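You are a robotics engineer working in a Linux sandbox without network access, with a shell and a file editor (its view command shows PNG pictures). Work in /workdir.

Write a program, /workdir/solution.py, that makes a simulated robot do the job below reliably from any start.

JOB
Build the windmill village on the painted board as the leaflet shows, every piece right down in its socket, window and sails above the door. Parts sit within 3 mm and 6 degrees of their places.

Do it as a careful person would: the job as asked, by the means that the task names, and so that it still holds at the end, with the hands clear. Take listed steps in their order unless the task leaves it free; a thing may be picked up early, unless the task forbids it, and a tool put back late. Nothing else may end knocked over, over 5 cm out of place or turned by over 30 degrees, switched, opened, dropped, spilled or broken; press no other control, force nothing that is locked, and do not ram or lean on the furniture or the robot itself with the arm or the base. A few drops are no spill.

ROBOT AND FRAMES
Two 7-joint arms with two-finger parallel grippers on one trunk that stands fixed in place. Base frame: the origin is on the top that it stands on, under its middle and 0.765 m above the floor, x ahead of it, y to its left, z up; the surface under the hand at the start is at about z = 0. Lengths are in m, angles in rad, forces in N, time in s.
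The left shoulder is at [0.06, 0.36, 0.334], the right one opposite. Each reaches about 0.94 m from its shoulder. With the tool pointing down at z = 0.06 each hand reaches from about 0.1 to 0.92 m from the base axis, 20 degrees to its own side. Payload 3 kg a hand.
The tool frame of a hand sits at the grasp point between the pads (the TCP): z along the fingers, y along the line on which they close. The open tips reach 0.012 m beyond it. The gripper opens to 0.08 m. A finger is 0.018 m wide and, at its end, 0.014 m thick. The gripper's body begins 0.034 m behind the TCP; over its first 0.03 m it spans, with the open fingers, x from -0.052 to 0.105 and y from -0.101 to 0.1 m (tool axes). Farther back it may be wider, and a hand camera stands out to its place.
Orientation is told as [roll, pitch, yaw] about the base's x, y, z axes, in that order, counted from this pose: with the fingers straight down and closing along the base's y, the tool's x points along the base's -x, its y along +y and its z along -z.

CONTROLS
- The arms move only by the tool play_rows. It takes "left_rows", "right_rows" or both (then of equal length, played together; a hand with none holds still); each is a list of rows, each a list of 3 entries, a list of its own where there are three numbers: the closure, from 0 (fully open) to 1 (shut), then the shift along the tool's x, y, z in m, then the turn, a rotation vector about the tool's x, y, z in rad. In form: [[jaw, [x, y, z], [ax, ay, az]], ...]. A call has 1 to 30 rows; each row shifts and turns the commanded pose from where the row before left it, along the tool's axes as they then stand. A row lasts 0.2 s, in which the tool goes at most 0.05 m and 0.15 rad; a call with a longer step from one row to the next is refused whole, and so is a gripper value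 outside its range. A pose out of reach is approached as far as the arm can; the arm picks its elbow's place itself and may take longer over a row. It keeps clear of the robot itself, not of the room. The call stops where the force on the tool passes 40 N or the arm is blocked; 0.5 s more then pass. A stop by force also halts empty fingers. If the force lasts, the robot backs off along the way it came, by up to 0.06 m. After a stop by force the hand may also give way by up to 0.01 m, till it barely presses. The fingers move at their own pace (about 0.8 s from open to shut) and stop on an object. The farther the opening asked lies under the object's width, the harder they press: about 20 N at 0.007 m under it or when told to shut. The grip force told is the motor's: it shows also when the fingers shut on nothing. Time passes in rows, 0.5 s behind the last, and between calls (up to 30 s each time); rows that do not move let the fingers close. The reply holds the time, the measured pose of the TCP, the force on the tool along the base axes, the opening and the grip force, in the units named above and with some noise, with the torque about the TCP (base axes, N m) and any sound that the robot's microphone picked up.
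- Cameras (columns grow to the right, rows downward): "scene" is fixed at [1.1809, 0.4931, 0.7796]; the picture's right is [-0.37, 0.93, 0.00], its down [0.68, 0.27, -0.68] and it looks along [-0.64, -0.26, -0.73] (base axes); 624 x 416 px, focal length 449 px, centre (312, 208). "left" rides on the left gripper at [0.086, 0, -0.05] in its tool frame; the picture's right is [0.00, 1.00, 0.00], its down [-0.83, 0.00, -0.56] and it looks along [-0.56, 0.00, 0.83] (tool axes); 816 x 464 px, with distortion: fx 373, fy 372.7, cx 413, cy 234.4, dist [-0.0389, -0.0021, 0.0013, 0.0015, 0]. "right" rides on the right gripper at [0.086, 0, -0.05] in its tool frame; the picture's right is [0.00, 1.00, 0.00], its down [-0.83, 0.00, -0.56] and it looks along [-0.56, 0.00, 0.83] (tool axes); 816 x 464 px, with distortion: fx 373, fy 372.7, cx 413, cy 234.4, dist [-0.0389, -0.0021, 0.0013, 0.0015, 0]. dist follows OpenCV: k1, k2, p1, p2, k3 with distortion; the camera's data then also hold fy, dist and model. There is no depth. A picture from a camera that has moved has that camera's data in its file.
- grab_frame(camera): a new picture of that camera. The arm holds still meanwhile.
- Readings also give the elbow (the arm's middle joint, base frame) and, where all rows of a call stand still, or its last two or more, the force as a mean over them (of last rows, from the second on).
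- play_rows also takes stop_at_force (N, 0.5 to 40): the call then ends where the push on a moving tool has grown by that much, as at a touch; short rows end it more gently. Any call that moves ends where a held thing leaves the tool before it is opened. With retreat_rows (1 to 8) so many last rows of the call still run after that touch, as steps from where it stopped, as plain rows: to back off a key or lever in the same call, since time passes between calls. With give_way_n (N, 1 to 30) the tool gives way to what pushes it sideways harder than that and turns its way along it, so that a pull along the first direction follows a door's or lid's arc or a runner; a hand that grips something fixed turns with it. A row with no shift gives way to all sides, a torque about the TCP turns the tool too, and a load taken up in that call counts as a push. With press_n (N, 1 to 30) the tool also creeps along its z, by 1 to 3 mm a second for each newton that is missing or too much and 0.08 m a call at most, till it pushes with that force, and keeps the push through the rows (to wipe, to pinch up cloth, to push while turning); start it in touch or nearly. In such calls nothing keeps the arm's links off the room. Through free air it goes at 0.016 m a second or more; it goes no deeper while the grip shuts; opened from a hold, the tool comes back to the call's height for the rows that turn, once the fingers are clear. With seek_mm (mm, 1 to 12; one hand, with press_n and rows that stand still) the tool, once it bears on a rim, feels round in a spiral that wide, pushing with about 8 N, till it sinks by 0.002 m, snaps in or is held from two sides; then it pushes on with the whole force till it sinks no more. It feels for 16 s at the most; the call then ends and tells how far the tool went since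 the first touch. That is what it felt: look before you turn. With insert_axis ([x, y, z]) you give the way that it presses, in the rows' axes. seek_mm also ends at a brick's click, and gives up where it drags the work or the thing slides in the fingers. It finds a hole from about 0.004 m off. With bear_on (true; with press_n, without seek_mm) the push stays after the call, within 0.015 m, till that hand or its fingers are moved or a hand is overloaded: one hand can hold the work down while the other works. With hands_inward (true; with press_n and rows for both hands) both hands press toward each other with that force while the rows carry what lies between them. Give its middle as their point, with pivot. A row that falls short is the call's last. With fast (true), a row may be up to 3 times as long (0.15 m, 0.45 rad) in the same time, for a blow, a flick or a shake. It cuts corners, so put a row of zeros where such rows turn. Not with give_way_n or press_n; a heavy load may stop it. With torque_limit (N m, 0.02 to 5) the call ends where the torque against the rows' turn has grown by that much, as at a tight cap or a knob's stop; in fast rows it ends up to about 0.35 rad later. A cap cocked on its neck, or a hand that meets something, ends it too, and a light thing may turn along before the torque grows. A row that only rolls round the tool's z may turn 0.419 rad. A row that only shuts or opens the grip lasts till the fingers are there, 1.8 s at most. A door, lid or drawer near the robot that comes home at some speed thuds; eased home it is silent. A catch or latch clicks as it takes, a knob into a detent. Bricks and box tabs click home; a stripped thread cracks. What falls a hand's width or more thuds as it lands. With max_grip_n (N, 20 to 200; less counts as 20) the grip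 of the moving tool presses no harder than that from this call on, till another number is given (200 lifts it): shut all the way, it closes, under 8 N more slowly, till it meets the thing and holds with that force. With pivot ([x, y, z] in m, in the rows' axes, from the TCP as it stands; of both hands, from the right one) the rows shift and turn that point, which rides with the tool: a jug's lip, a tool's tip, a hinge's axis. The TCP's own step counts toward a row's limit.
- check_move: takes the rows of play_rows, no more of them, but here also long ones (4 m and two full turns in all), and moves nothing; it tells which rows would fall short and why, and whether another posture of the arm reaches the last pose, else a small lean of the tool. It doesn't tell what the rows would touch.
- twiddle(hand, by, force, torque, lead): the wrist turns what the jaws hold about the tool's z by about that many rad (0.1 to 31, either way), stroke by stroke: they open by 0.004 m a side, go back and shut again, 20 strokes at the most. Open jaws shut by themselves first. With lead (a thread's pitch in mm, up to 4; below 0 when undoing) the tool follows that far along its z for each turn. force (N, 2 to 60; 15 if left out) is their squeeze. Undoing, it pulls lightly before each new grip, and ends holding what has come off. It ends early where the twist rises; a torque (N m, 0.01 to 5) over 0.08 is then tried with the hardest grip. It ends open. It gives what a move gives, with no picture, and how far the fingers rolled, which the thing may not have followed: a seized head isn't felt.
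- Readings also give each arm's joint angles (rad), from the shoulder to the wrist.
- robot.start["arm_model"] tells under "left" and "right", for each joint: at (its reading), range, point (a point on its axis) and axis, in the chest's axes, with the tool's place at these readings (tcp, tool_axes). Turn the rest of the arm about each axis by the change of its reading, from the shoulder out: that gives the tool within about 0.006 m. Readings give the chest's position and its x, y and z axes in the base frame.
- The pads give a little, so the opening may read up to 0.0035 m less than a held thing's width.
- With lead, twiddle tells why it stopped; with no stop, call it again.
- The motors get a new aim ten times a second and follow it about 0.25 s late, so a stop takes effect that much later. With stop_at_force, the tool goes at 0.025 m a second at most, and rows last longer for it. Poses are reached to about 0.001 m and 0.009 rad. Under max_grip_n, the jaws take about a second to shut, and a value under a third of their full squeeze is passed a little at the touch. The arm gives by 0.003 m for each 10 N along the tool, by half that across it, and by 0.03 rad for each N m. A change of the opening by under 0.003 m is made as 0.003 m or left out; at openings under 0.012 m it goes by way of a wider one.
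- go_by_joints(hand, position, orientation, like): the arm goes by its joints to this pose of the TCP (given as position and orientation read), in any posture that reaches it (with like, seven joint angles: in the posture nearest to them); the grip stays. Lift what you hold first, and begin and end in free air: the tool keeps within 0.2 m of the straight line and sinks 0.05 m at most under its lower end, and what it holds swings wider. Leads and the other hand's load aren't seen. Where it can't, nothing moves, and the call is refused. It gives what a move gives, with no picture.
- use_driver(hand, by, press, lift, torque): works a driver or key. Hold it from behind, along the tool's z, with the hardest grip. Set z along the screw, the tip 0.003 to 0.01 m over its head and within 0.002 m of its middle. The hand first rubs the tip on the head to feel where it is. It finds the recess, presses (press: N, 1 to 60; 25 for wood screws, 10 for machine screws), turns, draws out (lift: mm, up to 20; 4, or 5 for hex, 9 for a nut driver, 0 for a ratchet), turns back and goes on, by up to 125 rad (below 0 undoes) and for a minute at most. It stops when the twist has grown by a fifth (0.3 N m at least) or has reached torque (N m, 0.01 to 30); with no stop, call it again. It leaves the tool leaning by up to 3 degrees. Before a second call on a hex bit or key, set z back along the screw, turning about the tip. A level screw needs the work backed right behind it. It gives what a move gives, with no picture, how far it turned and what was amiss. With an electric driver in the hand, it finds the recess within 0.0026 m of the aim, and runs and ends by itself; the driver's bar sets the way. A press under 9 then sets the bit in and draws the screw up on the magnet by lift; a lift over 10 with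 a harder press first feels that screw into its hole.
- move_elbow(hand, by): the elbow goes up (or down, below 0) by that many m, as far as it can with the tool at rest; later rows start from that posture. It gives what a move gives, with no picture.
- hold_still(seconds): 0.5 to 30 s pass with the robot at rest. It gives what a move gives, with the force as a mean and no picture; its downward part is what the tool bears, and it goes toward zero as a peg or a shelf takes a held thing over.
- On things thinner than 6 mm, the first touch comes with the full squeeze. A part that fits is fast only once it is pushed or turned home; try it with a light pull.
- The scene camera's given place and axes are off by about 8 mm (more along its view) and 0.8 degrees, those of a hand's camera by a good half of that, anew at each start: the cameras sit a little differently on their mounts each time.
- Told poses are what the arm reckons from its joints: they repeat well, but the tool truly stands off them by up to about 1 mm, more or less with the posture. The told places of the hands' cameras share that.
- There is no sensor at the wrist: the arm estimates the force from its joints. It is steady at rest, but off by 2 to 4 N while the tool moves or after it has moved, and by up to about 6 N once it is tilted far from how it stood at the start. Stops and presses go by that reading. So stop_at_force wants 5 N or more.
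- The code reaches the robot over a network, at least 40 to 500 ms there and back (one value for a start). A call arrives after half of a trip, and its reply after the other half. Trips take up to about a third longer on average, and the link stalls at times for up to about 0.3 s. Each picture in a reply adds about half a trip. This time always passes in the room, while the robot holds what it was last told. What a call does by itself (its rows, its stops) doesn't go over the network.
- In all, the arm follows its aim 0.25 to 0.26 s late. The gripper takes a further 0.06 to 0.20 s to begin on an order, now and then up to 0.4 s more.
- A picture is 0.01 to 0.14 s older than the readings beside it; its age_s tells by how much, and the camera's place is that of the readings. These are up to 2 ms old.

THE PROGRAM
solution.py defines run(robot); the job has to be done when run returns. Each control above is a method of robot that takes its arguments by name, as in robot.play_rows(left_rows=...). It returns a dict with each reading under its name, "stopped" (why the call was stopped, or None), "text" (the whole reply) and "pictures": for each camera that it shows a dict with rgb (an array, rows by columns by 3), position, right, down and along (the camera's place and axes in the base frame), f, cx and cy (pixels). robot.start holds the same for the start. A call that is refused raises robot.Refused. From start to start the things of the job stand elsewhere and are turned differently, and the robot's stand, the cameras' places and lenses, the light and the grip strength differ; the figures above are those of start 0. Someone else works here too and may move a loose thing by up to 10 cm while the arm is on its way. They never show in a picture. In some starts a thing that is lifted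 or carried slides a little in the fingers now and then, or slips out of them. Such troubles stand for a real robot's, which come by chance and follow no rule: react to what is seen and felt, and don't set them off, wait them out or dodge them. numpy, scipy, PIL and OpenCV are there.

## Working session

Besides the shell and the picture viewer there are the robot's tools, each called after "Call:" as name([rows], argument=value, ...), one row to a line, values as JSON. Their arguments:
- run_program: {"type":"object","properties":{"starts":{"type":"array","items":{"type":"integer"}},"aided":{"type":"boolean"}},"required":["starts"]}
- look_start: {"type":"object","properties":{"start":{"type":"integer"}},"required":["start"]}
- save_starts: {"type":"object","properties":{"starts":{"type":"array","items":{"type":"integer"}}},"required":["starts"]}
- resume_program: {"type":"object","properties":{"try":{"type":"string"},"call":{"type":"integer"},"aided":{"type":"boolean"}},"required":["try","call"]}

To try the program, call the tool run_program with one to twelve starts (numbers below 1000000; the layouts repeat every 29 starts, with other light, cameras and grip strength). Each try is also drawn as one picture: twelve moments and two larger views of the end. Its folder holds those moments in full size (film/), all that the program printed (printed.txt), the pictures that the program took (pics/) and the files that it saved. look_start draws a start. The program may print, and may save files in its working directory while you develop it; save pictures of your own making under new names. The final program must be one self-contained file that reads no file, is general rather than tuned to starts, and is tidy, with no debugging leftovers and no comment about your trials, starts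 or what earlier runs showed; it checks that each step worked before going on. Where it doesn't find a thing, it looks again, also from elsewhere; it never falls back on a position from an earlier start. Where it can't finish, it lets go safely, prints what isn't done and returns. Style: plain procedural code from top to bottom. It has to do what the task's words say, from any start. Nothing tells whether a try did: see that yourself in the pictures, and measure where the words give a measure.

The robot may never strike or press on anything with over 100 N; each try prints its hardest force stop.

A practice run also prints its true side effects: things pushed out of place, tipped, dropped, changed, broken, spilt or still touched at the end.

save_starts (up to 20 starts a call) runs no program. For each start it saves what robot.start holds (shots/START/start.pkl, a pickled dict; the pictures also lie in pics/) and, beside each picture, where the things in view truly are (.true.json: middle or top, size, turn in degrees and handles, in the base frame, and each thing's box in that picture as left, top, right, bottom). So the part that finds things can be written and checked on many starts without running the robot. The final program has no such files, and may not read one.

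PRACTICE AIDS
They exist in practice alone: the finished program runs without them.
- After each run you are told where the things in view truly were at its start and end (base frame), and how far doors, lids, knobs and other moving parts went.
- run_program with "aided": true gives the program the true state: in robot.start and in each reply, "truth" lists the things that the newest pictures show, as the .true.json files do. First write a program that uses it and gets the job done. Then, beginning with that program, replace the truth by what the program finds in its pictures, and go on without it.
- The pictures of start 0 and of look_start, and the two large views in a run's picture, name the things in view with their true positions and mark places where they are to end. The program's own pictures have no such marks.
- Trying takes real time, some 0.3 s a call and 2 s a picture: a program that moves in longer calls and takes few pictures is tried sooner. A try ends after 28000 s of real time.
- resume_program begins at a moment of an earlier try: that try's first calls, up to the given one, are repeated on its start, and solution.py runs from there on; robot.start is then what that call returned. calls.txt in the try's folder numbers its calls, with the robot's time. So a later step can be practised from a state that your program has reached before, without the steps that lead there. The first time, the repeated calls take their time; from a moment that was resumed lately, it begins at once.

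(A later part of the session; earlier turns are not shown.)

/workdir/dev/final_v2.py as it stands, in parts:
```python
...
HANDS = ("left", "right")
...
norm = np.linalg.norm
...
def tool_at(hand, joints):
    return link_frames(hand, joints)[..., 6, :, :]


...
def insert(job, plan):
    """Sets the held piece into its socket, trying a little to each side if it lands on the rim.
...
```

Call:
resume_program(try="051_start5817", call=1004)

```text
start 5817: the program ran to its end; ended at 1226 s after 2 calls; force stops 0; side effects: mill donkey on the floor; picture: runs/052_start5817/film.png
truly, at the start (base frame, m): painted village board middle [0.554, 0.18, 0.01], turned -180.0 degrees; mill tower foot middle [0.752, 0.395, 0.038], turned 153.0 degrees; mill tower top middle [0.854, 0.43, 0.033], turned 158.0 degrees; well roof middle [0.656, 0.405, 0.036], turned 91.0 degrees; mill roof middle [0.755, 0.269, 0.034], turned -120.0 degrees; sail cross middle [0.35, 0.332, 0.03], turned -178.0 degrees; tall cypress middle [0.366, 0.213, 0.07], turned -175.0 degrees; stone well middle [0.841, 0.324, 0.024], turned 137.0 degrees; stone bridge middle [0.22, 0.346, 0.023], turned -164.0 degrees; little olive tree middle [0.245, 0.208, 0.041], turned 106.0 degrees; clay donkey middle [0.418, 0.402, 0.019], turned 46.0 degrees; short cypress middle [0.844, 0.264, 0.02], turned 40.0 degrees; windmill leaflet middle [0.515, -0.065, 0.133], turned 177.0 degrees; village piece tray middle [0.314, 0.328, 0.014], turned 174.0 degrees; flower bunch middle [0.926, -0.019, 0.254], turned 90.0 degrees
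truly, at the end (base frame, m): painted village board middle [0.554, 0.18, 0.01], turned -180.0 degrees; mill tower foot middle [0.599, 0.145, 0.04], turned -179.0 degrees; mill tower top middle [0.6, 0.14, 0.087], turned -180.0 degrees; well roof middle [0.637, 0.228, 0.046], turned -180.0 degrees; mill roof middle [0.6, 0.143, 0.13], turned -178.0 degrees; sail cross middle [0.599, 0.175, 0.133], turned 94.0 degrees; tall cypress middle [0.532, 0.112, 0.073], turned 55.0 degrees; stone well middle [0.637, 0.229, 0.026], turned 108.0 degrees; stone bridge middle [0.495, 0.224, 0.026], turned -180.0 degrees; little olive tree middle [0.459, 0.13, 0.044], turned -123.0 degrees; clay donkey middle [0.608, 0.604, -0.709], turned 76.0 degrees; short cypress middle [0.657, 0.115, 0.053], turned -40.0 degrees; village piece tray middle [0.313, 0.327, 0.014], turned 174.0 degrees; village piece tray middle [0.822, 0.307, 0.012], turned 179.0 degrees
time_s: 1226.0
left_position: [0.5298, 0.4109, 0.1171]
left_orientation: [-0.232, 0.18, -1.188]
left_contact_force: [-0.9, 0.1, -0.5]
left_torque: [0.0, -0.19, 0.11]
left_width: 0.0
left_grasp_force: 15.8
left_joint angles: [-0.026, 0.274, -0.054, 2.288, -0.11, 0.859, -1.166]
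left_elbow: [0.225, 0.3687, 0.6158]
right_position: [0.2147, -0.6003, 0.4872]
right_orientation: [-0.002, 0.012, -0.997]
right_contact_force: [-1.7, -0.5, -0.4]
right_torque: [-0.03, -0.27, -0.14]
right_width: 0.0801
right_grasp_force: 0.0
right_joint angles: [-1.007, -0.846, 0.005, 2.398, 0.003, 1.602, -0.007]
right_elbow: [-0.0371, -0.206, 0.605]
chest position: [-0.0, -0.0001, 0.3341]
chest axes: [[1.0, 0.0001, 0.0], [-0.0001, 1.0, 0.0], [0.0, 0.0, 1.0]]
stopped (left hand): the held thing left the tool; the commanded pose is now the measured one
```

```bash
cd /workdir; cat > solution.py <<'E'
def run(robot):
    r=robot.start
    print(r["left_position"],r["left_orientation"],r["left_width"],r["left_grasp_force"])
    robot.grab_frame(camera="left")
    for s in (0.5,1,2,4,8):
        r=robot.hold_still(seconds=s)
        print(r["time_s"],r["left_width"],r["left_grasp_force"],r["stopped"])
        robot.grab_frame(camera="left")
E
```

```text
(no output)
```

Call:
resume_program(try="051_start5817", call=1003)

```text
start 5817: the program ran to its end; ended at 1242 s after 11 calls; force stops 0; side effects: mill donkey is still touched; picture: runs/053_start5817/film.png
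truly, at the start (base frame, m): painted village board middle [0.554, 0.18, 0.01], turned -180.0 degrees; mill tower foot middle [0.752, 0.395, 0.038], turned 153.0 degrees; mill tower top middle [0.854, 0.43, 0.033], turned 158.0 degrees; well roof middle [0.656, 0.405, 0.036], turned 91.0 degrees; mill roof middle [0.755, 0.269, 0.034], turned -120.0 degrees; sail cross middle [0.35, 0.332, 0.03], turned -178.0 degrees; tall cypress middle [0.366, 0.213, 0.07], turned -175.0 degrees; stone well middle [0.841, 0.324, 0.024], turned 137.0 degrees; stone bridge middle [0.22, 0.346, 0.023], turned -164.0 degrees; little olive tree middle [0.245, 0.208, 0.041], turned 106.0 degrees; clay donkey middle [0.418, 0.402, 0.019], turned 46.0 degrees; short cypress middle [0.844, 0.264, 0.02], turned 40.0 degrees; windmill leaflet middle [0.515, -0.065, 0.133], turned 177.0 degrees; village piece tray middle [0.314, 0.328, 0.014], turned 174.0 degrees; flower bunch middle [0.926, -0.019, 0.254], turned 90.0 degrees
truly, at the end (base frame, m): painted village board middle [0.554, 0.18, 0.01], turned -180.0 degrees; mill tower foot middle [0.599, 0.145, 0.04], turned -179.0 degrees; mill tower top middle [0.6, 0.14, 0.087], turned -180.0 degrees; well roof middle [0.637, 0.228, 0.046], turned -180.0 degrees; mill roof middle [0.6, 0.143, 0.13], turned -178.0 degrees; sail cross middle [0.599, 0.175, 0.133], turned 94.0 degrees; tall cypress middle [0.532, 0.112, 0.073], turned 55.0 degrees; stone well middle [0.637, 0.229, 0.026], turned 108.0 degrees; stone bridge middle [0.495, 0.224, 0.026], turned -180.0 degrees; little olive tree middle [0.459, 0.13, 0.044], turned -123.0 degrees; clay donkey middle [0.417, 0.403, 0.054], turned 46.0 degrees; short cypress middle [0.657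, 0.115, 0.053], turned -40.0 degrees; village piece tray middle [0.313, 0.327, 0.014], turned 174.0 degrees; village piece tray middle [0.822, 0.307, 0.012], turned 179.0 degrees
[0.4303, 0.3932, 0.0592] [-0.002, 0.73, -0.771] 0.0469 20.1
1224.6 0.0469 19.6 None
1226.3 0.0469 20.1 None
1228.9 0.0469 20.0 None
1233.6 0.0469 19.9 None
1242.2 0.0469 20.0 None
```

```bash
cd /workdir; ls runs/053_start5817/pics; python3 - <<'E'
import cv2,glob,numpy as np
fs=sorted(glob.glob('/workdir/runs/053_start5817/pics/*left.png'),key=lambda f:int(f.split('/')[-1].split('_')[0]))
ims=[cv2.imread(f)[190:464,230:580] for f in ['/workdir/runs/051_start5817/pics/1062_left.png',fs[-1]]]
cv2.imwrite('/workdir/v/a.png',cv2.resize(np.hstack(ims),None,fx=2,fy=2,interpolation=cv2.INTER_CUBIC))
E
grep -n "def clay_donkey" -A22 src/c_models.py
```

```text
1064_left.json
1064_left.png
1066_left.json
1066_left.png
1068_left.json
1068_left.png
1070_left.json
1070_left.png
1072_left.json
1072_left.png
1074_left.json
1074_left.png
126:def clay_donkey():
127-    plinth = [(x, side * y, z) for x, y in ((-23, 9.7), (12, 9.7), (23, 3.8)) for side in (-1, 1) for z in (0, 12)]
128-    solids = [solid(plinth, "lawn"), solid(egg((-3, 0, 34), (16.2, 7, 7.5)), "grey"),
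129-              solid(egg((13.4, 0, 41.5), (8.5, 4, 4.5), -50), "grey"),
130-              solid(egg((21, 0, 45.3), (7.2, 3.8, 4), 25), "grey"),
131-              solid(egg((26.6, 0, 42.1), (3, 3, 3)), "white")]
132-    for side in (-1, 1):
133-        solids += [solid(egg((-2.8, 7 * side, 37.1), (7.6, 4.6, 8)), "white"),
134-                   solid(egg((16.2, 3 * side, 53.3), (2, 1.3, 5.3), -12), "grey")]
135-        solids += [solid(lathe([(2, 12), (2, 32)], 10) + (x, 4 * side, 0), "grey") for x in (-12.5, 7.5)]
136-    return solids
137-
138-
139-def outside_of(shape, points):
140-    """For each point and each solid of a shape, how far the point lies beyond the solid's planes."""
141-    planes = shape["planes"]
142-    return np.maximum.reduceat(points.astype(np.float32) @ planes[:, :3].T + planes[:, 3], shape["first"], axis=1)
143-
144-
145-def joined(solids):
146-    """Convex solids as one body that may hide things."""
147-    return {"planes": np.vstack([s["planes"] for s in solids]),
148-            "first": np.cumsum([0] + [len(s["planes"]) for s in solids[:-1]]),
```

View /workdir/v/a.png

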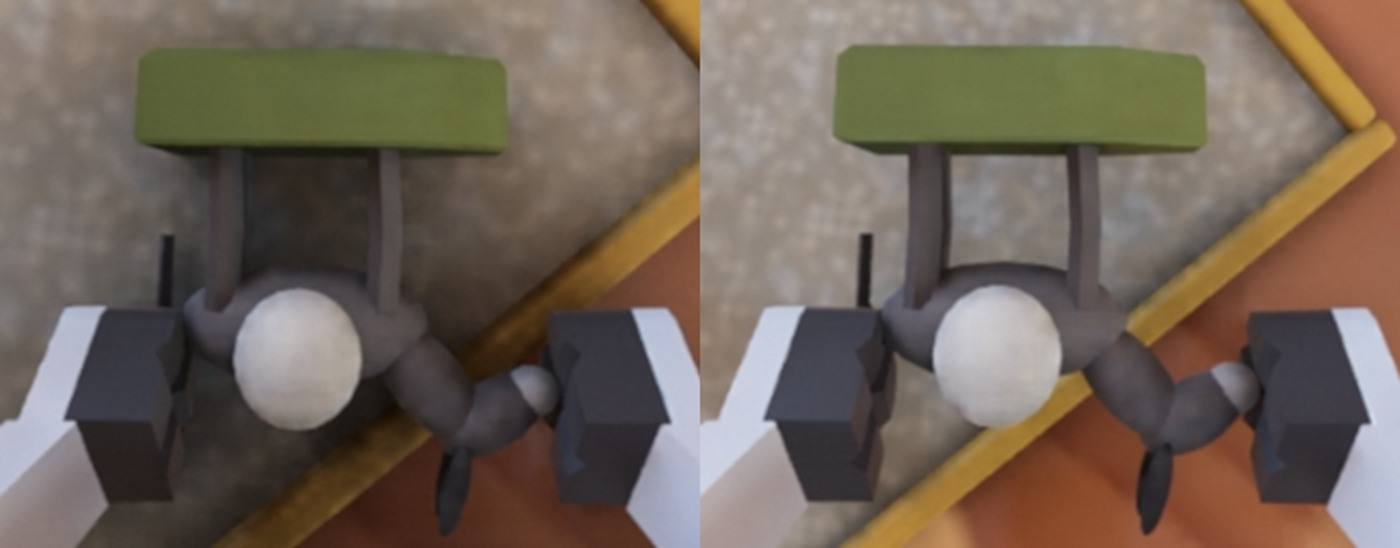

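```bash
cd /workdir; cat > solution.py <<'E'
import numpy as np
from scipy.spatial.transform import Rotation as R
def run(robot):
    r=robot.start
    F=np.diag([-1.,1,-1])
    A=R.from_euler("xyz",r["left_orientation"]).as_matrix()@F; p=np.array(r["left_position"])
    B=R.from_euler("xyz",[-0.232, 0.18, -1.188]).as_matrix()@F; q=np.array([0.5298, 0.4109, 0.1171])
    tw=R.from_matrix(A.T@B).as_rotvec()/24; d=(q-p)/24
    for k in range(8):
        rows=[]
        for i in range(4):
            rows.append([1,(A.T@d).tolist(),tw.tolist()]); A=A@R.from_rotvec(tw).as_matrix()
        r=robot.play_rows(left_rows=rows)
        print(r["time_s"],r["left_position"],r["left_width"],r["left_grasp_force"],r["stopped"])
        robot.grab_frame(camera="left")
        if r["stopped"]: break
E
grep -h -B3 -A3 "left the" runs/04[3-9]*/log.txt | cut -c1-170 | head -120
```

```text
 707 c379 == mill roof
 717 c385  look l mill roof True 0.88 2 mid [754.3 305.8  35.2] tilt 1  
 718 c385   plan l mill roof w 57 at [ 0. -0. 22.] tilts 1 0
 738 c399    STOP go_by_joints stopped (left hand): the held thing left the tool; the commanded pose is now the measured one [725.6 220.9 153.3]
 738 c399   TRAVEL FAILED
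 738 c399   INSERT FAILED
 811 c447 recognise 3 scans; missing []
--
 717 c405 == tall cypress
 727 c412  look r tall cypress True 0.84 2 mid [610.   49.8  70.9] tilt 0  
 732 c412   plan r tall cypress w 21 at [ 0.  0. 95.] tilts 0 0
 747 c425    STOP play_rows stopped in row 5 (right hand): the held thing left the tool; the commanded pose is now the measured one [609.7  50.2 138.6]
 751 c426   INSERT FAILED
 813 c474 recognise 3 scans; missing []
 828 c481  look r tall cypress True 0.79 2 mid [ 543.5 -126.8   31. ] tilt 93  
--
1405 c916   plan r rest [441.4 226.5] t97 w 6 at [-25.    1.5  25.4] tilts 2 52
1461 c954  look r well roof True 0.82 3 mid [415.6 240.4  10.4] tilt 77  
1462 c954   plan r well roof w 58 at [-0.   1.8 64.4] tilts 40 37
1479 c971    STOP play_rows stopped in row 5 (right hand): the held thing left the tool; the commanded pose is now the measured one [391.7 254.6  53.4]
1484 c973   INSERT FAILED
1549 c1021 recognise 3 scans; missing ['well roof']
1733 c1159 recognise 9 scans; missing []
--
1166 c441  look l short cypress True 0.84 2 mid [689.1 391.1  19.8] tilt 68  
1168 c441   plan l short cypress w 23 at [ 5.   1.3 66.7] tilts 31 37
1187 c455    ASTRAY [-0.07, 1.01, 0.05, 1.13, -0.07, 1.53, -0.04] [0.04, 0.9, 0.1, 1.25, 0.14, 1.51, -1.27] [-0.02, 0.83, 0.09, 1.41, 0.02, 1.29, -0.7]
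1187 c456    STOP go_by_joints stopped (left hand): the held thing left the tool; the commanded pose is now the measured one [704.8 312.9  89.1]
1187 c456   TRAVEL FAILED
1187 c456   INSERT FAILED
1253 c503 recognise 3 scans; missing []
--
1086 c477   plan l rest [586.  360.7] t98 w 26 at [ 5.8 -1.6 40. ] tilts 6 7
1125 c510  look l short cypress True 0.84 2 mid [564.4 395.7  12.8] tilt 95  
1129 c510   plan l short cypress w 23 at [ 7.1 -1.9 64.2] tilts 35 60
1143 c526    STOP play_rows stopped in row 3 (left hand): the held thing left the tool; the commanded pose is now the measured one [553.7 414.8  34.7]
1149 c529   INSERT FAILED
1149 c529    release at 1.4 -0.4 29.4 0.2 -0.3 -135.2
1204 c577 recognise 3 scans; missing []
1217 c584  look l short cypress True 0.87 2 mid [573.8 382.5  13.1] tilt 95  
1221 c584   plan l short cypress w 23 at [ 7.1 -1.9 64.2] tilts 35 60
1235 c598    STOP play_rows stopped in row 3 (left hand): the held thing left the tool; the commanded pose is now the measured one [564.2 403.4  36.2]
1239 c600   INSERT FAILED
1239 c600    release at 0.2 0.0 29.9 0.2 0.0 -135.0
1296 c649 recognise 3 scans; missing []
--
1994 c1066  look l stone well True 0.90 2 mid [902.7 325.4  24.9] tilt 0  
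1995 c1066   plan l stone well w 34 at [ 2.   1.1 33.5] tilts 23 22
2018 c1080    ASTRAY [0.01, 1.13, 0.04, 1.07, -0.09, 0.55, 0.09] [-0.11, 0.55, 0.28, 2.08, 0.5, 0.54, -1.87] [-0.04, 0.94, 0.14, 1.45, 0.14, 0.4, -0.56]
2018 c1081    STOP go_by_joints stopped (left hand): the held thing left the tool; the commanded pose is now the measured one [840.9 301.8  72.3]
2018 c1081   TRAVEL FAILED
2018 c1081   INSERT FAILED
2082 c1129 recognise 3 scans; missing []
--
 670 c304 == tower top
 683 c311  look l tower top True 0.83 2 mid [864.1 401.2  33. ] tilt 0  
 685 c311   plan l tower top w 53 at [ 0.  0. 39.] tilts 7 7
 710 c328    STOP go_by_joints stopped (left hand): the held thing left the tool; the commanded pose is now the measured one [863.1 401.1 130.9]
 710 c328   TRAVEL FAILED
 710 c328   INSERT FAILED
 783 c376 recognise 3 scans; missing []
```

Call:
resume_program(try="051_start5817", call=1003)

```text
start 5817: the program ran to its end; ended at 1235 s after 16 calls; force stops 0; side effects: mill donkey is still touched; picture: runs/054_start5817/film.png
truly, at the start (base frame, m): painted village board middle [0.554, 0.18, 0.01], turned -180.0 degrees; mill tower foot middle [0.752, 0.395, 0.038], turned 153.0 degrees; mill tower top middle [0.854, 0.43, 0.033], turned 158.0 degrees; well roof middle [0.656, 0.405, 0.036], turned 91.0 degrees; mill roof middle [0.755, 0.269, 0.034], turned -120.0 degrees; sail cross middle [0.35, 0.332, 0.03], turned -178.0 degrees; tall cypress middle [0.366, 0.213, 0.07], turned -175.0 degrees; stone well middle [0.841, 0.324, 0.024], turned 137.0 degrees; stone bridge middle [0.22, 0.346, 0.023], turned -164.0 degrees; little olive tree middle [0.245, 0.208, 0.041], turned 106.0 degrees; clay donkey middle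 [0.418, 0.402, 0.019], turned 46.0 degrees; short cypress middle [0.844, 0.264, 0.02], turned 40.0 degrees; windmill leaflet middle [0.515, -0.065, 0.133], turned 177.0 degrees; village piece tray middle [0.314, 0.328, 0.014], turned 174.0 degrees; flower bunch middle [0.926, -0.019, 0.254], turned 90.0 degrees
truly, at the end (base frame, m): painted village board middle [0.554, 0.18, 0.01], turned -180.0 degrees; mill tower foot middle [0.599, 0.145, 0.04], turned -179.0 degrees; mill tower top middle [0.6, 0.14, 0.087], turned -180.0 degrees; well roof middle [0.637, 0.228, 0.046], turned -180.0 degrees; mill roof middle [0.6, 0.143, 0.13], turned -178.0 degrees; sail cross middle [0.599, 0.175, 0.133], turned 94.0 degrees; tall cypress middle [0.532, 0.112, 0.073], turned 55.0 degrees; stone well middle [0.637, 0.229, 0.026], turned 108.0 degrees; stone bridge middle [0.495, 0.224, 0.026], turned -180.0 degrees; little olive tree middle [0.459, 0.13, 0.044], turned -123.0 degrees; clay donkey middle [0.554, 0.424, 0.122], turned 16.0 degrees; short cypress middle [0.657, 0.115, 0.053], turned -40.0 degrees; village piece tray middle [0.313, 0.327, 0.014], turned 174.0 degrees; village piece tray middle [0.822, 0.307, 0.012], turned 179.0 degrees
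1224.8 [0.4462, 0.3967, 0.069] 0.0469 20.3 None
1226.3 [0.463, 0.3992, 0.0783] 0.0469 20.1 None
1227.8 [0.4794, 0.4029, 0.0876] 0.0469 20.2 None
1229.2 [0.4963, 0.4056, 0.0976] 0.0469 20.1 None
1230.7 [0.5125, 0.409, 0.1063] 0.0469 19.7 None
1232.2 [0.5288, 0.4116, 0.1163] 0.0469 20.0 None
1233.6 [0.5454, 0.4147, 0.1258] 0.0469 19.5 None
1235.1 [0.5619, 0.4173, 0.1355] 0.0469 19.6 None
```

```bash
cd /workdir; cp dev/final_v2.py solution.py; cat build.sh; head -30 dev/dbg.py; cat > dev/ex.py <<'E'
"""ex.py RUNGLOB... : plots the carried tracks"""
import sys,glob,os,numpy as np,cv2
sys.path.insert(0,'/workdir/dev')
import final_v2 as S
im=np.full((900,1300,3),255,np.uint8)
def px(p): return (int(p[0]*1200+20),int(880-(p[1]+.02)*1200))
cv2.line(im,px((0,.51)),px((1.1,.51)),(0,0,0),2)
cv2.rectangle(im,px((.424,.088)),px((.674,.278)),(0,160,0),2)
rows=[]
for pat in sys.argv[1:]:
  for d in sorted(glob.glob('/workdir/runs/'+pat+'*')):
    if not os.path.exists(d+'/swings.txt') or int(d.split('start')[1])%29 in (7,20): continue
    sw=np.loadtxt(d+'/swings.txt')
    ev=sorted((int(os.path.basename(f)[:4]),*os.path.basename(f)[5:-4].split('_')) for f in glob.glob(d+'/ov/*.pkl'))
    for a,b in zip(ev,ev[1:]):
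        if a[1]=='held' and b[1]=='held':
            legs=sw[(sw[:,0]>=a[0])&(sw[:,0]<b[0])]
            if not len(legs): continue
            tr=np.vstack([S.tool_at(S.HANDS[int(l[1])],np.linspace(l[2:9],l[16:23],30))[:,:3,3] for l in legs])
            ds=np.linalg.norm(np.diff(tr,axis=0),axis=1)
            risky=(.51-tr[1:,1])<.03+.7*tr[1:,2]
            rows.append((os.path.basename(d),a[0],a[2],len(legs),ds.sum(),np.linalg.norm(tr[0]-tr[-1]),tr[:,2].max(),tr[:,1].max()-max(tr[0,1],tr[-1,1]),ds[risky].sum(),ds[tr[1:,1]>.5].sum(),legs[:,-1].sum()))
            for p,q in zip(tr,tr[1:]):
                k=np.clip((p[2]-.05)/.3,0,1); cv2.line(im,px(p),px(q),(int(255*(1-k)),0,int(255*k)),1,cv2.LINE_AA)
cv2.imwrite('/workdir/v/a.png',im)
A=np.array([r[3:] for r in rows]);print(len(rows),'carries; mean legs,len,straight,maxz,bulge,risky,overfloor,time',A.mean(0).round(3))
for n in sorted({r[2] for r in rows}): print(n,sum(r[2]==n for r in rows),A[[r[2]==n for r in rows]].mean(0).round(3))
E
python3 dev/ex.py 043 045 048 049
```

```text
#!/bin/bash
# ./build.sh            -> final;   ./build.sh "dict(until='x',job='path',limit=900)" -> with dev hooks
cd /workdir; cat src/*.py > solution.py
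if [ -n "$1" ]; then echo "_OPT=$1" >> solution.py; cat dev/hooks.py >> solution.py; fi
python3 -c "import solution" && rm -rf __pycache__
import glob,pickle,time,sys,os
for f in sorted(glob.glob('/workdir/src/*.py')): exec(compile(open(f).read(),f,'exec'))
np.set_printoptions(precision=2, suppress=True, linewidth=170)
from off import sheet, grid
def overlay(view,items,centre=None,size=370,radius=None,text=''):
    shape,T=items[0]
    c,d=project(view,carry(T,shape['middle']) if centre is None else centre)
    r=(radius or shape['radius'])*1.1*view['lens'][0,0]/d;k=size/(2*r)
    A=np.array([[k,0,size/2-k*c[0]],[0,k,size/2-k*c[1]]])
    if view['pose'][2,1]>0: A=np.array([[-1,0,size],[0,-1,size]])@np.vstack([A,[0,0,1]])
    im=cv2.warpAffine(np.ascontiguousarray(view['image'][:,:,::-1]),A,(size,size),flags=cv2.INTER_CUBIC)
    for (shape,T),col in zip(items,[(0,255,0),(255,0,255),(255,255,0),(0,255,255)]*5):
        rims,b=outline(view,shape,T,[],500)
        for p,bb in zip(project(view,carry(T,rims[:,0]))[0]@A[:,:2].T+A[:,2],b):
            cv2.circle(im,(int(p[0]*16),int(p[1]*16)),14,col,-1,cv2.LINE_AA,4)
    for cc,t in (((0,0,0),3),((255,255,255),1)): cv2.putText(im,text,(3,14),0,.45,cc,t)
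    return im
import json
def loadpic(path,mount=np.eye(4)):
    p=json.load(open(path[:-4]+'.json')); p['rgb']=cv2.imread(path)[:,:,::-1]
    return view_of(p,mount)
def truth_of(start):
    out={}
    for f in glob.glob(f'/workdir/shots/{start}/pics/*.true.json'):
        for t in json.load(open(f))['things']: out[t['name']]=t
    return out
def topmap(cloud,px=.0012,zmax=.09,lo=None,hi=None):
    lo=cloud[:,:2].min(0) if lo is None else np.array(lo); hi=cloud[:,:2].max(0) if hi is None else np.array(hi)
    w,h=((hi-lo)/px).astype(int)+2
    a=np.zeros((h,w,3),np.uint8);b=a.copy()
371 carries; mean legs,len,straight,maxz,bulge,risky,overfloor,time [1.965 0.35  0.256 0.156 0.015 0.058 0.009 4.954]
donkey 34 [2.235 0.413 0.275 0.162 0.022 0.122 0.009 5.347]
millroof 28 [1.821 0.314 0.277 0.162 0.    0.    0.    3.55 ]
olivetree 31 [1.452 0.231 0.194 0.111 0.004 0.    0.    3.235]
sailcross 30 [1.967e+00 3.190e-01 2.890e-01 1.680e-01 3.000e-03 1.000e-02 0.000e+00
 5.910e+00]
shortcypress 49 [2.224 0.436 0.274 0.206 0.02  0.057 0.    5.984]
stonebridge 45 [2.711 0.46  0.261 0.139 0.045 0.195 0.058 6.313]
stonewell 28 [1.75  0.289 0.203 0.138 0.016 0.033 0.    4.229]
tallcypress 28 [1.571 0.212 0.204 0.148 0.    0.    0.    4.754]
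towerfoot 28 [1.714 0.354 0.29  0.147 0.    0.051 0.    3.971]
towertop 29 [1.586e+00 3.550e-01 3.100e-01 1.510e-01 4.000e-03 1.900e-02 0.000e+00
 4.252e+00]
wellroof 41 [1.951 0.343 0.229 0.157 0.023 0.058 0.01  5.261]
```

View /workdir/v/a.png

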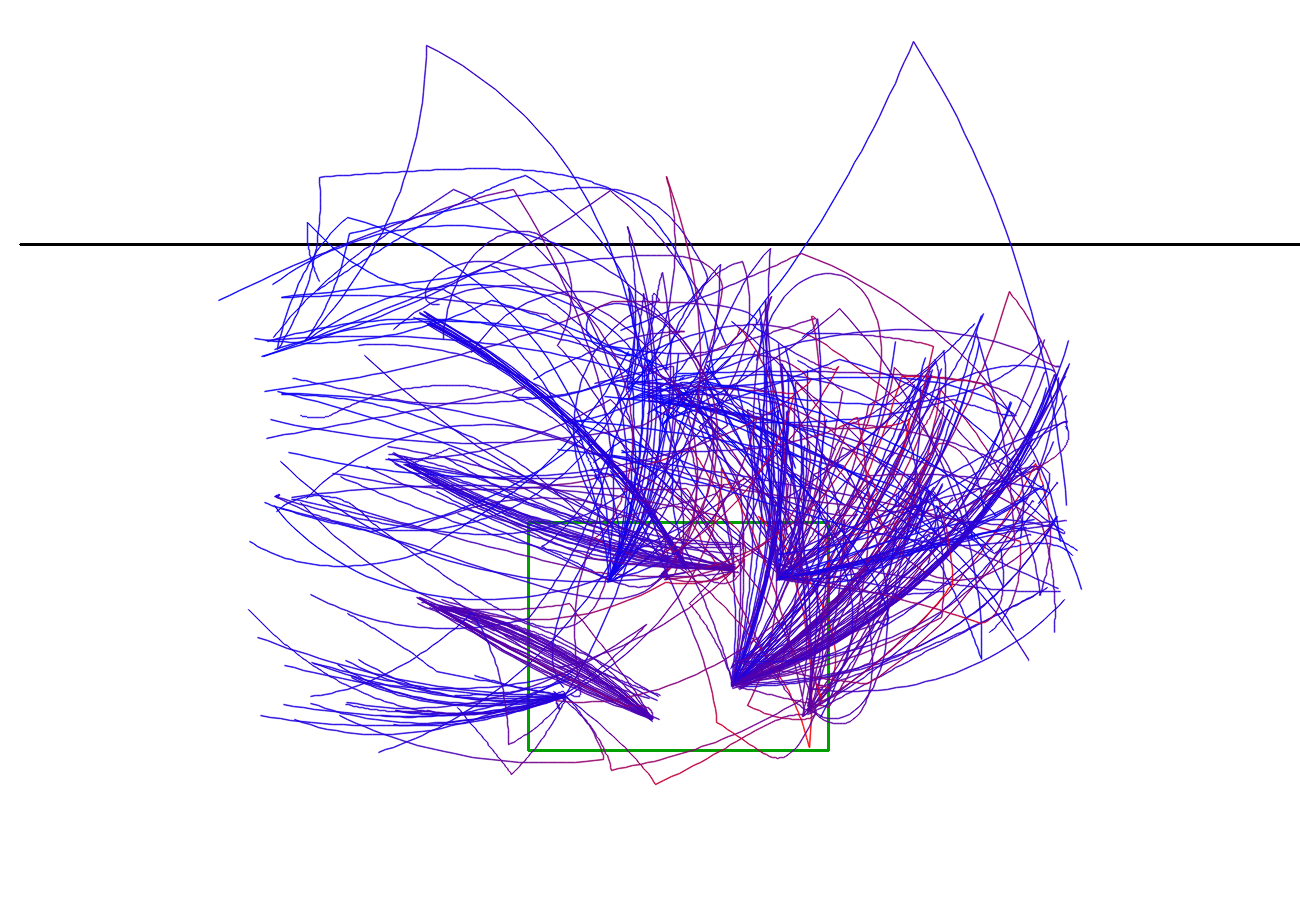

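```bash
cd /workdir; for f in runs/03[5-9]*/log.txt runs/04[0-9]*/log.txt; do s=${f#*start}; s=${s%/*}; awk -v t="${f:5:3}_$s L$((s%29))" '/== /{d=($4=="donkey")} d&&/ plan /{ if (!/w 23/) print t, $0}' $f; done | cut -c1-150; echo; for f in runs/04[3589]*/log.txt; do awk '/== /{n=$4" "$5} / plan /{for(i=1;i<=NF;i++) if($i=="w") print n, "w", $(i+1), (/rest/?"rest":/STANDUP/?"standup":"socket")}' $f; done | sort | uniq -c; ls runs/037_start191/*.pkl
```

```text
035_92 L5 1693 c1113   plan l donkey w 8 at [26.7 -0.  52.2] tilts 52 52
035_95 L8 1612 c931   plan l rest [499.  401.9] t0 w 49 at [ 5.   5.2 41. ] tilts 60 60
035_95 L8 1657 c961   plan l donkey w 49 at [ 5.  -7.9 41.3] tilts 67 67
036_123 L7 2894 c1779   plan r donkey w 8 at [24.3 -0.  54.4] tilts 30 30
036_162 L17 1911 c1413   plan l rest [554.  403.6] t0 w 49 at [ 5.   4.2 44.2] tilts 42 45
036_162 L17 1950 c1440   plan l donkey w 8 at [26. -0. 53.] tilts 45 45
036_90 L3 1679 c1015   plan l donkey w 49 at [ 5.  -7.9 41.3] tilts 68 67
036_99 L12 1596 c936   plan l donkey w 8 at [26.7 -0.  52.2] tilts 53 52
037_105 L18 2151 c934   plan l donkey w 8 at [24.8 -0.  50.7] tilts 53 52
037_106 L19 1720 c859   plan l rest [522.9 402.8] t0 w 49 at [ 5.  0. 38.] tilts 45 45
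037_106 L19 1776 c888   plan l donkey w 49 at [ 5.  -5.5 42.3] tilts 68 67
037_138 L22 3031 c1401   plan l rest [521.1 390.2] t0 w 49 at [ 5.  -2.3 43.5] tilts 43 22
037_191 L17 2154 c1059   plan l rest [549.2 410.8] t0 w 49 at [ 5.   4.2 44.2] tilts 42 45
037_191 L17 2202 c1087   plan l donkey w 8 at [26.7 -0.  52.2] tilts 53 52
037_93 L6 1707 c861   plan l donkey w 8 at [24.8 -0.  50.7] tilts 52 53
037_97 L10 2487 c1089   plan l donkey w 49 at [ 5.  -7.9 41.3] tilts 68 67
043_118 L2 1594 c936   plan l donkey w 49 at [ 5.  -8.2 42.2] tilts 75 75
043_125 L9 2093 c1175   plan l donkey w 49 at [ 5.  -5.5 42.3] tilts 67 67
043_127 L11 2047 c1209   plan l donkey w 49 at [ 5.  -8.2 42.2] tilts 75 75
043_129 L13 2755 c1556   plan l donkey w 49 at [ 5.  -5.5 42.3] tilts 68 67
043_130 L14 1622 c1017   plan l donkey w 8 at [24.8 -0.  50.7] tilts 52 53
043_167 L22 1290 c839   plan l rest [509.3 389.9] t0 w 49 at [ 5.  -2.3 43.5] tilts 44 22
043_167 L22 1328 c868   plan l donkey w 8 at [26.7 -0.  52.2] tilts 52 53
043_194 L20 1640 c1061   plan l donkey w 8 at [26.7 -0.  52.2] tilts 53 53
043_355 L7 2145 c1356   plan r donkey w 8 at [24.8 -0.  50.7] tilts 53 53
045_131 L15 2005 c920   plan l donkey w 8 at [24.8 -0.  50.7] tilts 53 53
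045_132 L16 1695 c838   plan l donkey w 49 at [ 5.  -7.9 41.3] tilts 68 68
045_137 L21 1681 c875   plan l donkey w 8 at [24.8 -0.  50.7] tilts 52 53
045_139 L23 1767 c914   plan l donkey w 8 at [24.8 -0.  50.7] tilts 52 53
045_140 L24 1773 c904   plan l donkey w 49 at [ 5.  -7.9 41.3] tilts 67 67
045_141 L25 2228 c1362   plan l donkey w 8 at [24.8 -0.  50.7] tilts 52 53
045_142 L26 1777 c950   plan l donkey w 49 at [ 5.  -7.9 41.3] tilts 67 68
045_145 L0 1646 c868   plan l donkey w 49 at [ 5.  -8.2 42.2] tilts 75 75
045_181 L7 1983 c1002   plan r donkey w 8 at [26.7 -0.  52.2] tilts 52 53
047_463 L28 1305 c813   plan l donkey w 49 at [ 5.  -7.9 41.3] tilts 68 67
047_492 L28 1506 c1000   plan l donkey w 49 at [ 5.  -7.9 41.3] tilts 68 68
048_124646 L4 1487 c887   plan l donkey w 49 at [ 5.  -7.9 41.3] tilts 68 68
048_268459 L6 1408 c822   plan l donkey w 8 at [26.  0. 53.] tilts 45 45
048_2907 L7 1822 c1260   plan r donkey w 8 at [24.8 -0.  50.7] tilts 53 52
048_2920 L20 1517 c951   plan l donkey w 8 at [26.7 -0.  52.2] tilts 52 52
048_2922 L22 1587 c928   plan l rest [592.8 421.1] t0 w 49 at [ 5.  -2.3 43.5] tilts 44 22
048_2922 L22 1627 c958   plan l donkey w 8 at [26.7 -0.  52.2] tilts 53 53
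048_472325 L2 1791 c1107   plan l donkey w 49 at [ 5.  -8.2 42.2] tilts 75 75
048_798926 L5 1408 c945   plan l donkey w 8 at [24.8 -0.  50.7] tilts 52 53
048_889598 L23 1236 c828   plan l donkey w 8 at [24.8 -0.  50.7] tilts 53 52
049_130024 L17 2570 c1420   plan l rest [498.7 381.5] t0 w 49 at [ 5.   7.9 41.3] tilts 19 68
049_130024 L17 2612 c1450   plan l donkey w 8 at [26.7 -0.  52.2] tilts 52 53
049_212919 L1 1504 c864   plan l rest [586.2 413.1] t0 w 49 at [ 5.   2.4 39.8] tilts 53 52
049_212919 L1 1553 c895   plan l donkey w 8 at [26.7 -0.  52.2] tilts 52 53
049_409744 L3 1645 c934   plan l donkey w 49 at [ 5.  -7.9 41.3] tilts 67 68
049_496185 L24 1524 c844   plan l donkey w 49 at [ 5.  -7.9 41.3] tilts 67 67
049_512554 L8 1887 c964   plan l rest [507.8 415.9] t0 w 49 at [ 5.   5.2 41. ] tilts 60 60
049_512554 L8 1935 c995   plan l donkey w 8 at [22.4 -0.  48.8] tilts 53 52
049_657326 L12 1462 c844   plan l donkey w 8 at [24.8 -0.  50.7] tilts 53 52
049_684244 L18 1456 c870   plan l rest [517.2 404.9] t0 w 49 at [ 5.  0. 38.] tilts 45 45
049_684244 L18 1491 c900   plan l donkey w 49 at [ 5.  -7.9 41.3] tilts 68 68
049_788297 L19 1515 c913   plan l donkey w 49 at [ 5.  -5.2 43. ] tilts 60 60

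      3 donkey  w 23 rest
      6 donkey  w 49 rest
     14 donkey  w 49 socket
     19 donkey  w 8 socket
     34 mill roof w 57 socket
     35 olive tree w 49 socket
      2 olive tree w 8 rest
      3 sail cross w 16 rest
     35 sail cross w 16 socket
      1 short cypress w 20 rest
      4 short cypress w 20 socket
      1 short cypress w 22 rest
      3 short cypress w 23 rest
     14 short cypress w 23 socket
      1 short cypress w 25 rest
     24 short cypress w 25 socket
      4 short cypress w 25 standup
     19 short cypress w 26 rest
      5 short cypress w 26 socket
      1 short cypress w 8 rest
      1 stone bridge w 12 rest
     12 stone bridge w 24 rest
      2 stone bridge w 30 rest
      1 stone bridge w 60 rest
     37 stone bridge w 60 socket
      1 stone well w 34 rest
     35 stone well w 34 socket
     33 tall cypress w 21 socket
      6 tall cypress w 21 standup
      1 tall cypress w 26 rest
      1 tall cypress w 26 socket
     34 tower foot w 55 socket
     36 tower top w 53 socket
      1 well roof w 31 rest
      9 well roof w 58 rest
     36 well roof w 58 socket
     38 well roof w 58 standup
      4 well roof w 6 rest
      2 well roof w 65 rest
runs/037_start191/job1053.pkl
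runs/037_start191/job1218.pkl
runs/037_start191/job284.pkl
runs/037_start191/job333.pkl
runs/037_start191/job389.pkl
runs/037_start191/job459.pkl
runs/037_start191/job544.pkl
runs/037_start191/job650.pkl
runs/037_start191/job718.pkl
runs/037_start191/job78.pkl
runs/037_start191/job780.pkl
runs/037_start191/job954.pkl
runs/037_start191/scan239.pkl
```

```bash
cd /workdir; cp -r src dev/src051; cat dev/ed.py; cat src/a_geom.py | sed -n 1,86p; sed -n 1,83p src/b_kin.py
```

```text
import os
os.chdir('/workdir/src')
def sub(p,a,b,new):
    s=open(p).read();i=s.index(a);j=s.index(b,i) if b else len(s);open(p,'w').write(s[:i]+new+s[j:])
def rep(p,a,b):
    s=open(p).read();assert a in s,(p,a);open(p,'w').write(s.replace(a,b))
"""Builds the windmill village: finds the pieces with the hand cameras and sets them in the leaflet's order."""
import itertools
from contextlib import suppress

import cv2
import numpy as np
from scipy.ndimage import label
from scipy.optimize import least_squares
from scipy.spatial import ConvexHull, cKDTree
from scipy.spatial.transform import Rotation

MM = 0.001
DEG = np.pi / 180
HANDS = ("left", "right")
X, Y, Z = np.eye(3)
inv = np.linalg.inv
norm = np.linalg.norm


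# ---------------------------------------------------------------- poses (4 x 4 matrices)

def pose(axes=np.eye(3), place=(0, 0, 0)):
    T = np.eye(4)
    T[:3, :3] = axes
    T[:3, 3] = place
    return T


def shift(by):
    return pose(place=by)


def turn(vector):
    return pose(cv2.Rodrigues(np.array(vector, float))[0])


def motion(six):
    """The pose made of a shift and a rotation vector."""
    return shift(six[:3]) @ turn(six[3:6])


def turn_of(T):
    return Rotation.from_matrix(T[:3, :3]).as_rotvec()


def carry(T, points):
    """Points moved by one pose or by a stack of poses."""
    moved = np.asarray(points) @ np.swapaxes(T[..., :3, :3], -1, -2)
    return moved + (T[:3, 3] if T.ndim == 2 else T[..., None, :3, 3])


def unit(v):
    return v / (norm(v, axis=-1, keepdims=True) + 1e-12)


def turns(axis, angles):
    """Rotation matrices about the coordinate axis with that number."""
    i, j = (axis + 1) % 3, (axis + 2) % 3
    R = np.zeros(np.shape(angles) + (3, 3))
    R[..., axis, axis] = 1
    R[..., i, i] = R[..., j, j] = np.cos(angles)
    R[..., j, i] = np.sin(angles)
    R[..., i, j] = -R[..., j, i]
    return R


def turned_up(up):
    """The least turn that makes a direction point up."""
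    return turn(unit(np.cross(up + 1e-7 * X, Z)) * np.arccos(np.clip(up[2], -1, 1)))


def sphere(count):
    z, around = np.linspace(-1, 1, 2 * count + 1)[1::2], np.arange(count) * np.pi * (3 - np.sqrt(5))
    return np.c_[np.sqrt(1 - z * z) * np.cos(around), np.sqrt(1 - z * z) * np.sin(around), z]


def thin_out(points, cell):
    """Indices that keep one point in each cube of that size."""
    keys = np.floor(points / cell + 0.37).astype(np.int64) @ np.array([1 << 40, 1 << 20, 1])
    return np.unique(keys, return_index=True)[1]


def at_most(indices, count):
    return indices[np.linspace(0, len(indices) - 1, min(count, len(indices))).astype(int)]


# ---------------------------------------------------------------- the arms' kinematics and bulk

FINGERS_DOWN = np.diag([-1.0, 1.0, -1.0])
SHOULDER = {"left": np.array([0.06, 0.36, 0.334]), "right": np.array([0.06, -0.36, 0.334])}
JOINT_SIGN = {"left": np.array([-1, 1, -1, 1, -1, 1, -1]), "right": np.ones(7)}
JOINT_LOW = np.array([-2.862, -1.727, -2.862, 0.105, -2.862, -0.575, -3.647])
JOINT_HIGH = np.array([2.862, 1.727, 2.862, 3.036, 2.862, 3.124, 2.076])
UPPER_ARM = np.array([0.0825, 0, 0.316])
FOREARM = np.array([-0.0825, 0, 0.384])
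WRIST = np.array([-0.088, 0, 0.207])
FOLDED = np.array([0, -0.85, 0, 2.4, 0, 1.6, 0])
RAISED = np.array([0, 0.1, 0, 1.75, 0, 0.3, 0])
OPEN = 0.08

# Balls that cover the right arm (the left one is its mirror image):
# the joint they ride behind, their place in its frame, their radius.
ARM_BALLS = np.array([
    (1, 0, 0.065, 0, 0.068), (1, 0, -0.065, 0, 0.068), (0, 0, -0.04, -0.07, 0.065),
    (1, 0, 0.035, 0.08, 0.065), (1, 0, 0, 0.16, 0.062), (2, 0.02, 0.02, 0.25, 0.065),
    (3, 0, 0.055, 0, 0.068), (3, 0, -0.055, 0, 0.068), (3, -0.075, -0.01, 0.07, 0.068),
    (3, -0.0825, 0, 0.14, 0.06), (4, 0, 0.04, -0.17, 0.055), (4, 0, 0.08, -0.09, 0.05),
    (4, 0, 0.08, 0, 0.062), (5, 0, 0, 0, 0.06), (5, -0.088, 0, -0.04, 0.055),
    (5, -0.088, 0, 0.015, 0.05), (5, -0.088, 0, 0.06, 0.048)])


def link_frames(hand, joints):
    """The frames behind the seven joints, the last one at the TCP, for one posture or a stack."""
    q = np.asarray(joints) * JOINT_SIGN[hand]
    frames = np.zeros(q.shape + (4, 4))
    R, p = np.eye(3), SHOULDER[hand]
    for k, axis in enumerate((2, 1, 2, 1, 2, 1, 2)):
        p = p + R @ {3: UPPER_ARM, 4: FOREARM, 6: WRIST}.get(k, np.zeros(3))
        R = R @ turns(axis, q[..., k])
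        frames[..., k, :3, :3], frames[..., k, :3, 3], frames[..., k, 3, 3] = R, p, 1
    return frames


def tool_at(hand, joints):
    return link_frames(hand, joints)[..., 6, :, :]


def arm_balls(hand, frames):
    riding = frames[..., ARM_BALLS[:, 0].astype(int), :, :]
    places = ARM_BALLS[:, 1:4] * (1, JOINT_SIGN[hand][0], 1)
    return np.einsum("...kij,kj->...ki", riding[..., :3, :3], places) + riding[..., :3, 3]


def postures(hand, tools, samples=100):
    """All postures for a stack of tool poses, the last joint sampled: (index of the pose, joints)."""
    rolls = np.linspace(JOINT_LOW[6] + 0.1, JOINT_HIGH[6] - 0.1, samples) * JOINT_SIGN[hand][6]
    index, q7, branch = (g.ravel() for g in np.meshgrid(np.arange(len(tools)), rolls, (1, -1), indexing="ij"))
    R = tools[index, :3, :3] @ turns(2, -q7)
    wrist = tools[index, :3, 3] - SHOULDER[hand] - R @ WRIST
    a, b = norm(UPPER_ARM), norm(FOREARM)
    bend = ((wrist ** 2).sum(1) - a * a - b * b) / (2 * a * b)
    q4 = np.arcsin(UPPER_ARM[0] / a) - np.arcsin(FOREARM[0] / b) + np.arccos(np.clip(bend, -1, 1))
    in_forearm = turns(1, -q4) @ UPPER_ARM + FOREARM
    in_wrist = np.einsum("nij,ni->nj", R, wrist)
    ratio = in_forearm[:, 2] / np.hypot(in_wrist[:, 0], in_wrist[:, 2])
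    ok = (abs(bend) < 0.985) & (abs(ratio) < 1)
    index, q7, branch, R, q4, in_forearm, in_wrist, ratio = (
        v[ok] for v in (index, q7, branch, R, q4, in_forearm, in_wrist, ratio))
    q6 = branch * np.arccos(ratio) - np.arctan2(in_wrist[:, 0], in_wrist[:, 2])
    between = np.einsum("nij,nj->ni", turns(1, q6), in_wrist)
    q5 = np.arctan2(0, in_forearm[:, 0]) - np.arctan2(between[:, 1], between[:, 0])
    R = R @ turns(1, -q6) @ turns(2, -q5) @ turns(1, -q4)
    q1, q3 = np.arctan2(R[:, 1, 2], R[:, 0, 2]), np.arctan2(R[:, 2, 1], -R[:, 2, 0])
    q2 = np.arccos(np.clip(R[:, 2, 2], -1, 1))
    q = np.vstack([np.c_[q1, q2, q3, q4, q5, q6, q7], np.c_[q1 + np.pi, -q2, q3 + np.pi, q4, q5, q6, q7]])
    q[:, :6] = (q[:, :6] + np.pi) % (2 * np.pi) - np.pi
    q *= JOINT_SIGN[hand]
    ok = ((q > JOINT_LOW + 0.04) & (q < JOINT_HIGH - 0.04)).all(1)
    return np.tile(index, 2)[ok], q[ok]


def strain(joints):
    """How awkward postures are: near a joint's end, stretched out, or with the elbow swung aside."""
    room = np.minimum(joints - JOINT_LOW, JOINT_HIGH - joints)
    return (2 * (np.clip(1 - room / 0.35, 0, 1) ** 2).sum(-1) + 4 * np.clip(1.1 - joints[..., 3], 0, 1) ** 2
            + 0.25 * joints[..., 2] ** 2 + 0.1 * joints[..., 4] ** 2 + 0.1 * joints[..., 0] ** 2
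            + (np.sin(joints[..., 1]) * np.sin(joints[..., 2])) ** 2 + 3 * np.clip(0.3 - joints[..., 5], 0, 1))
```

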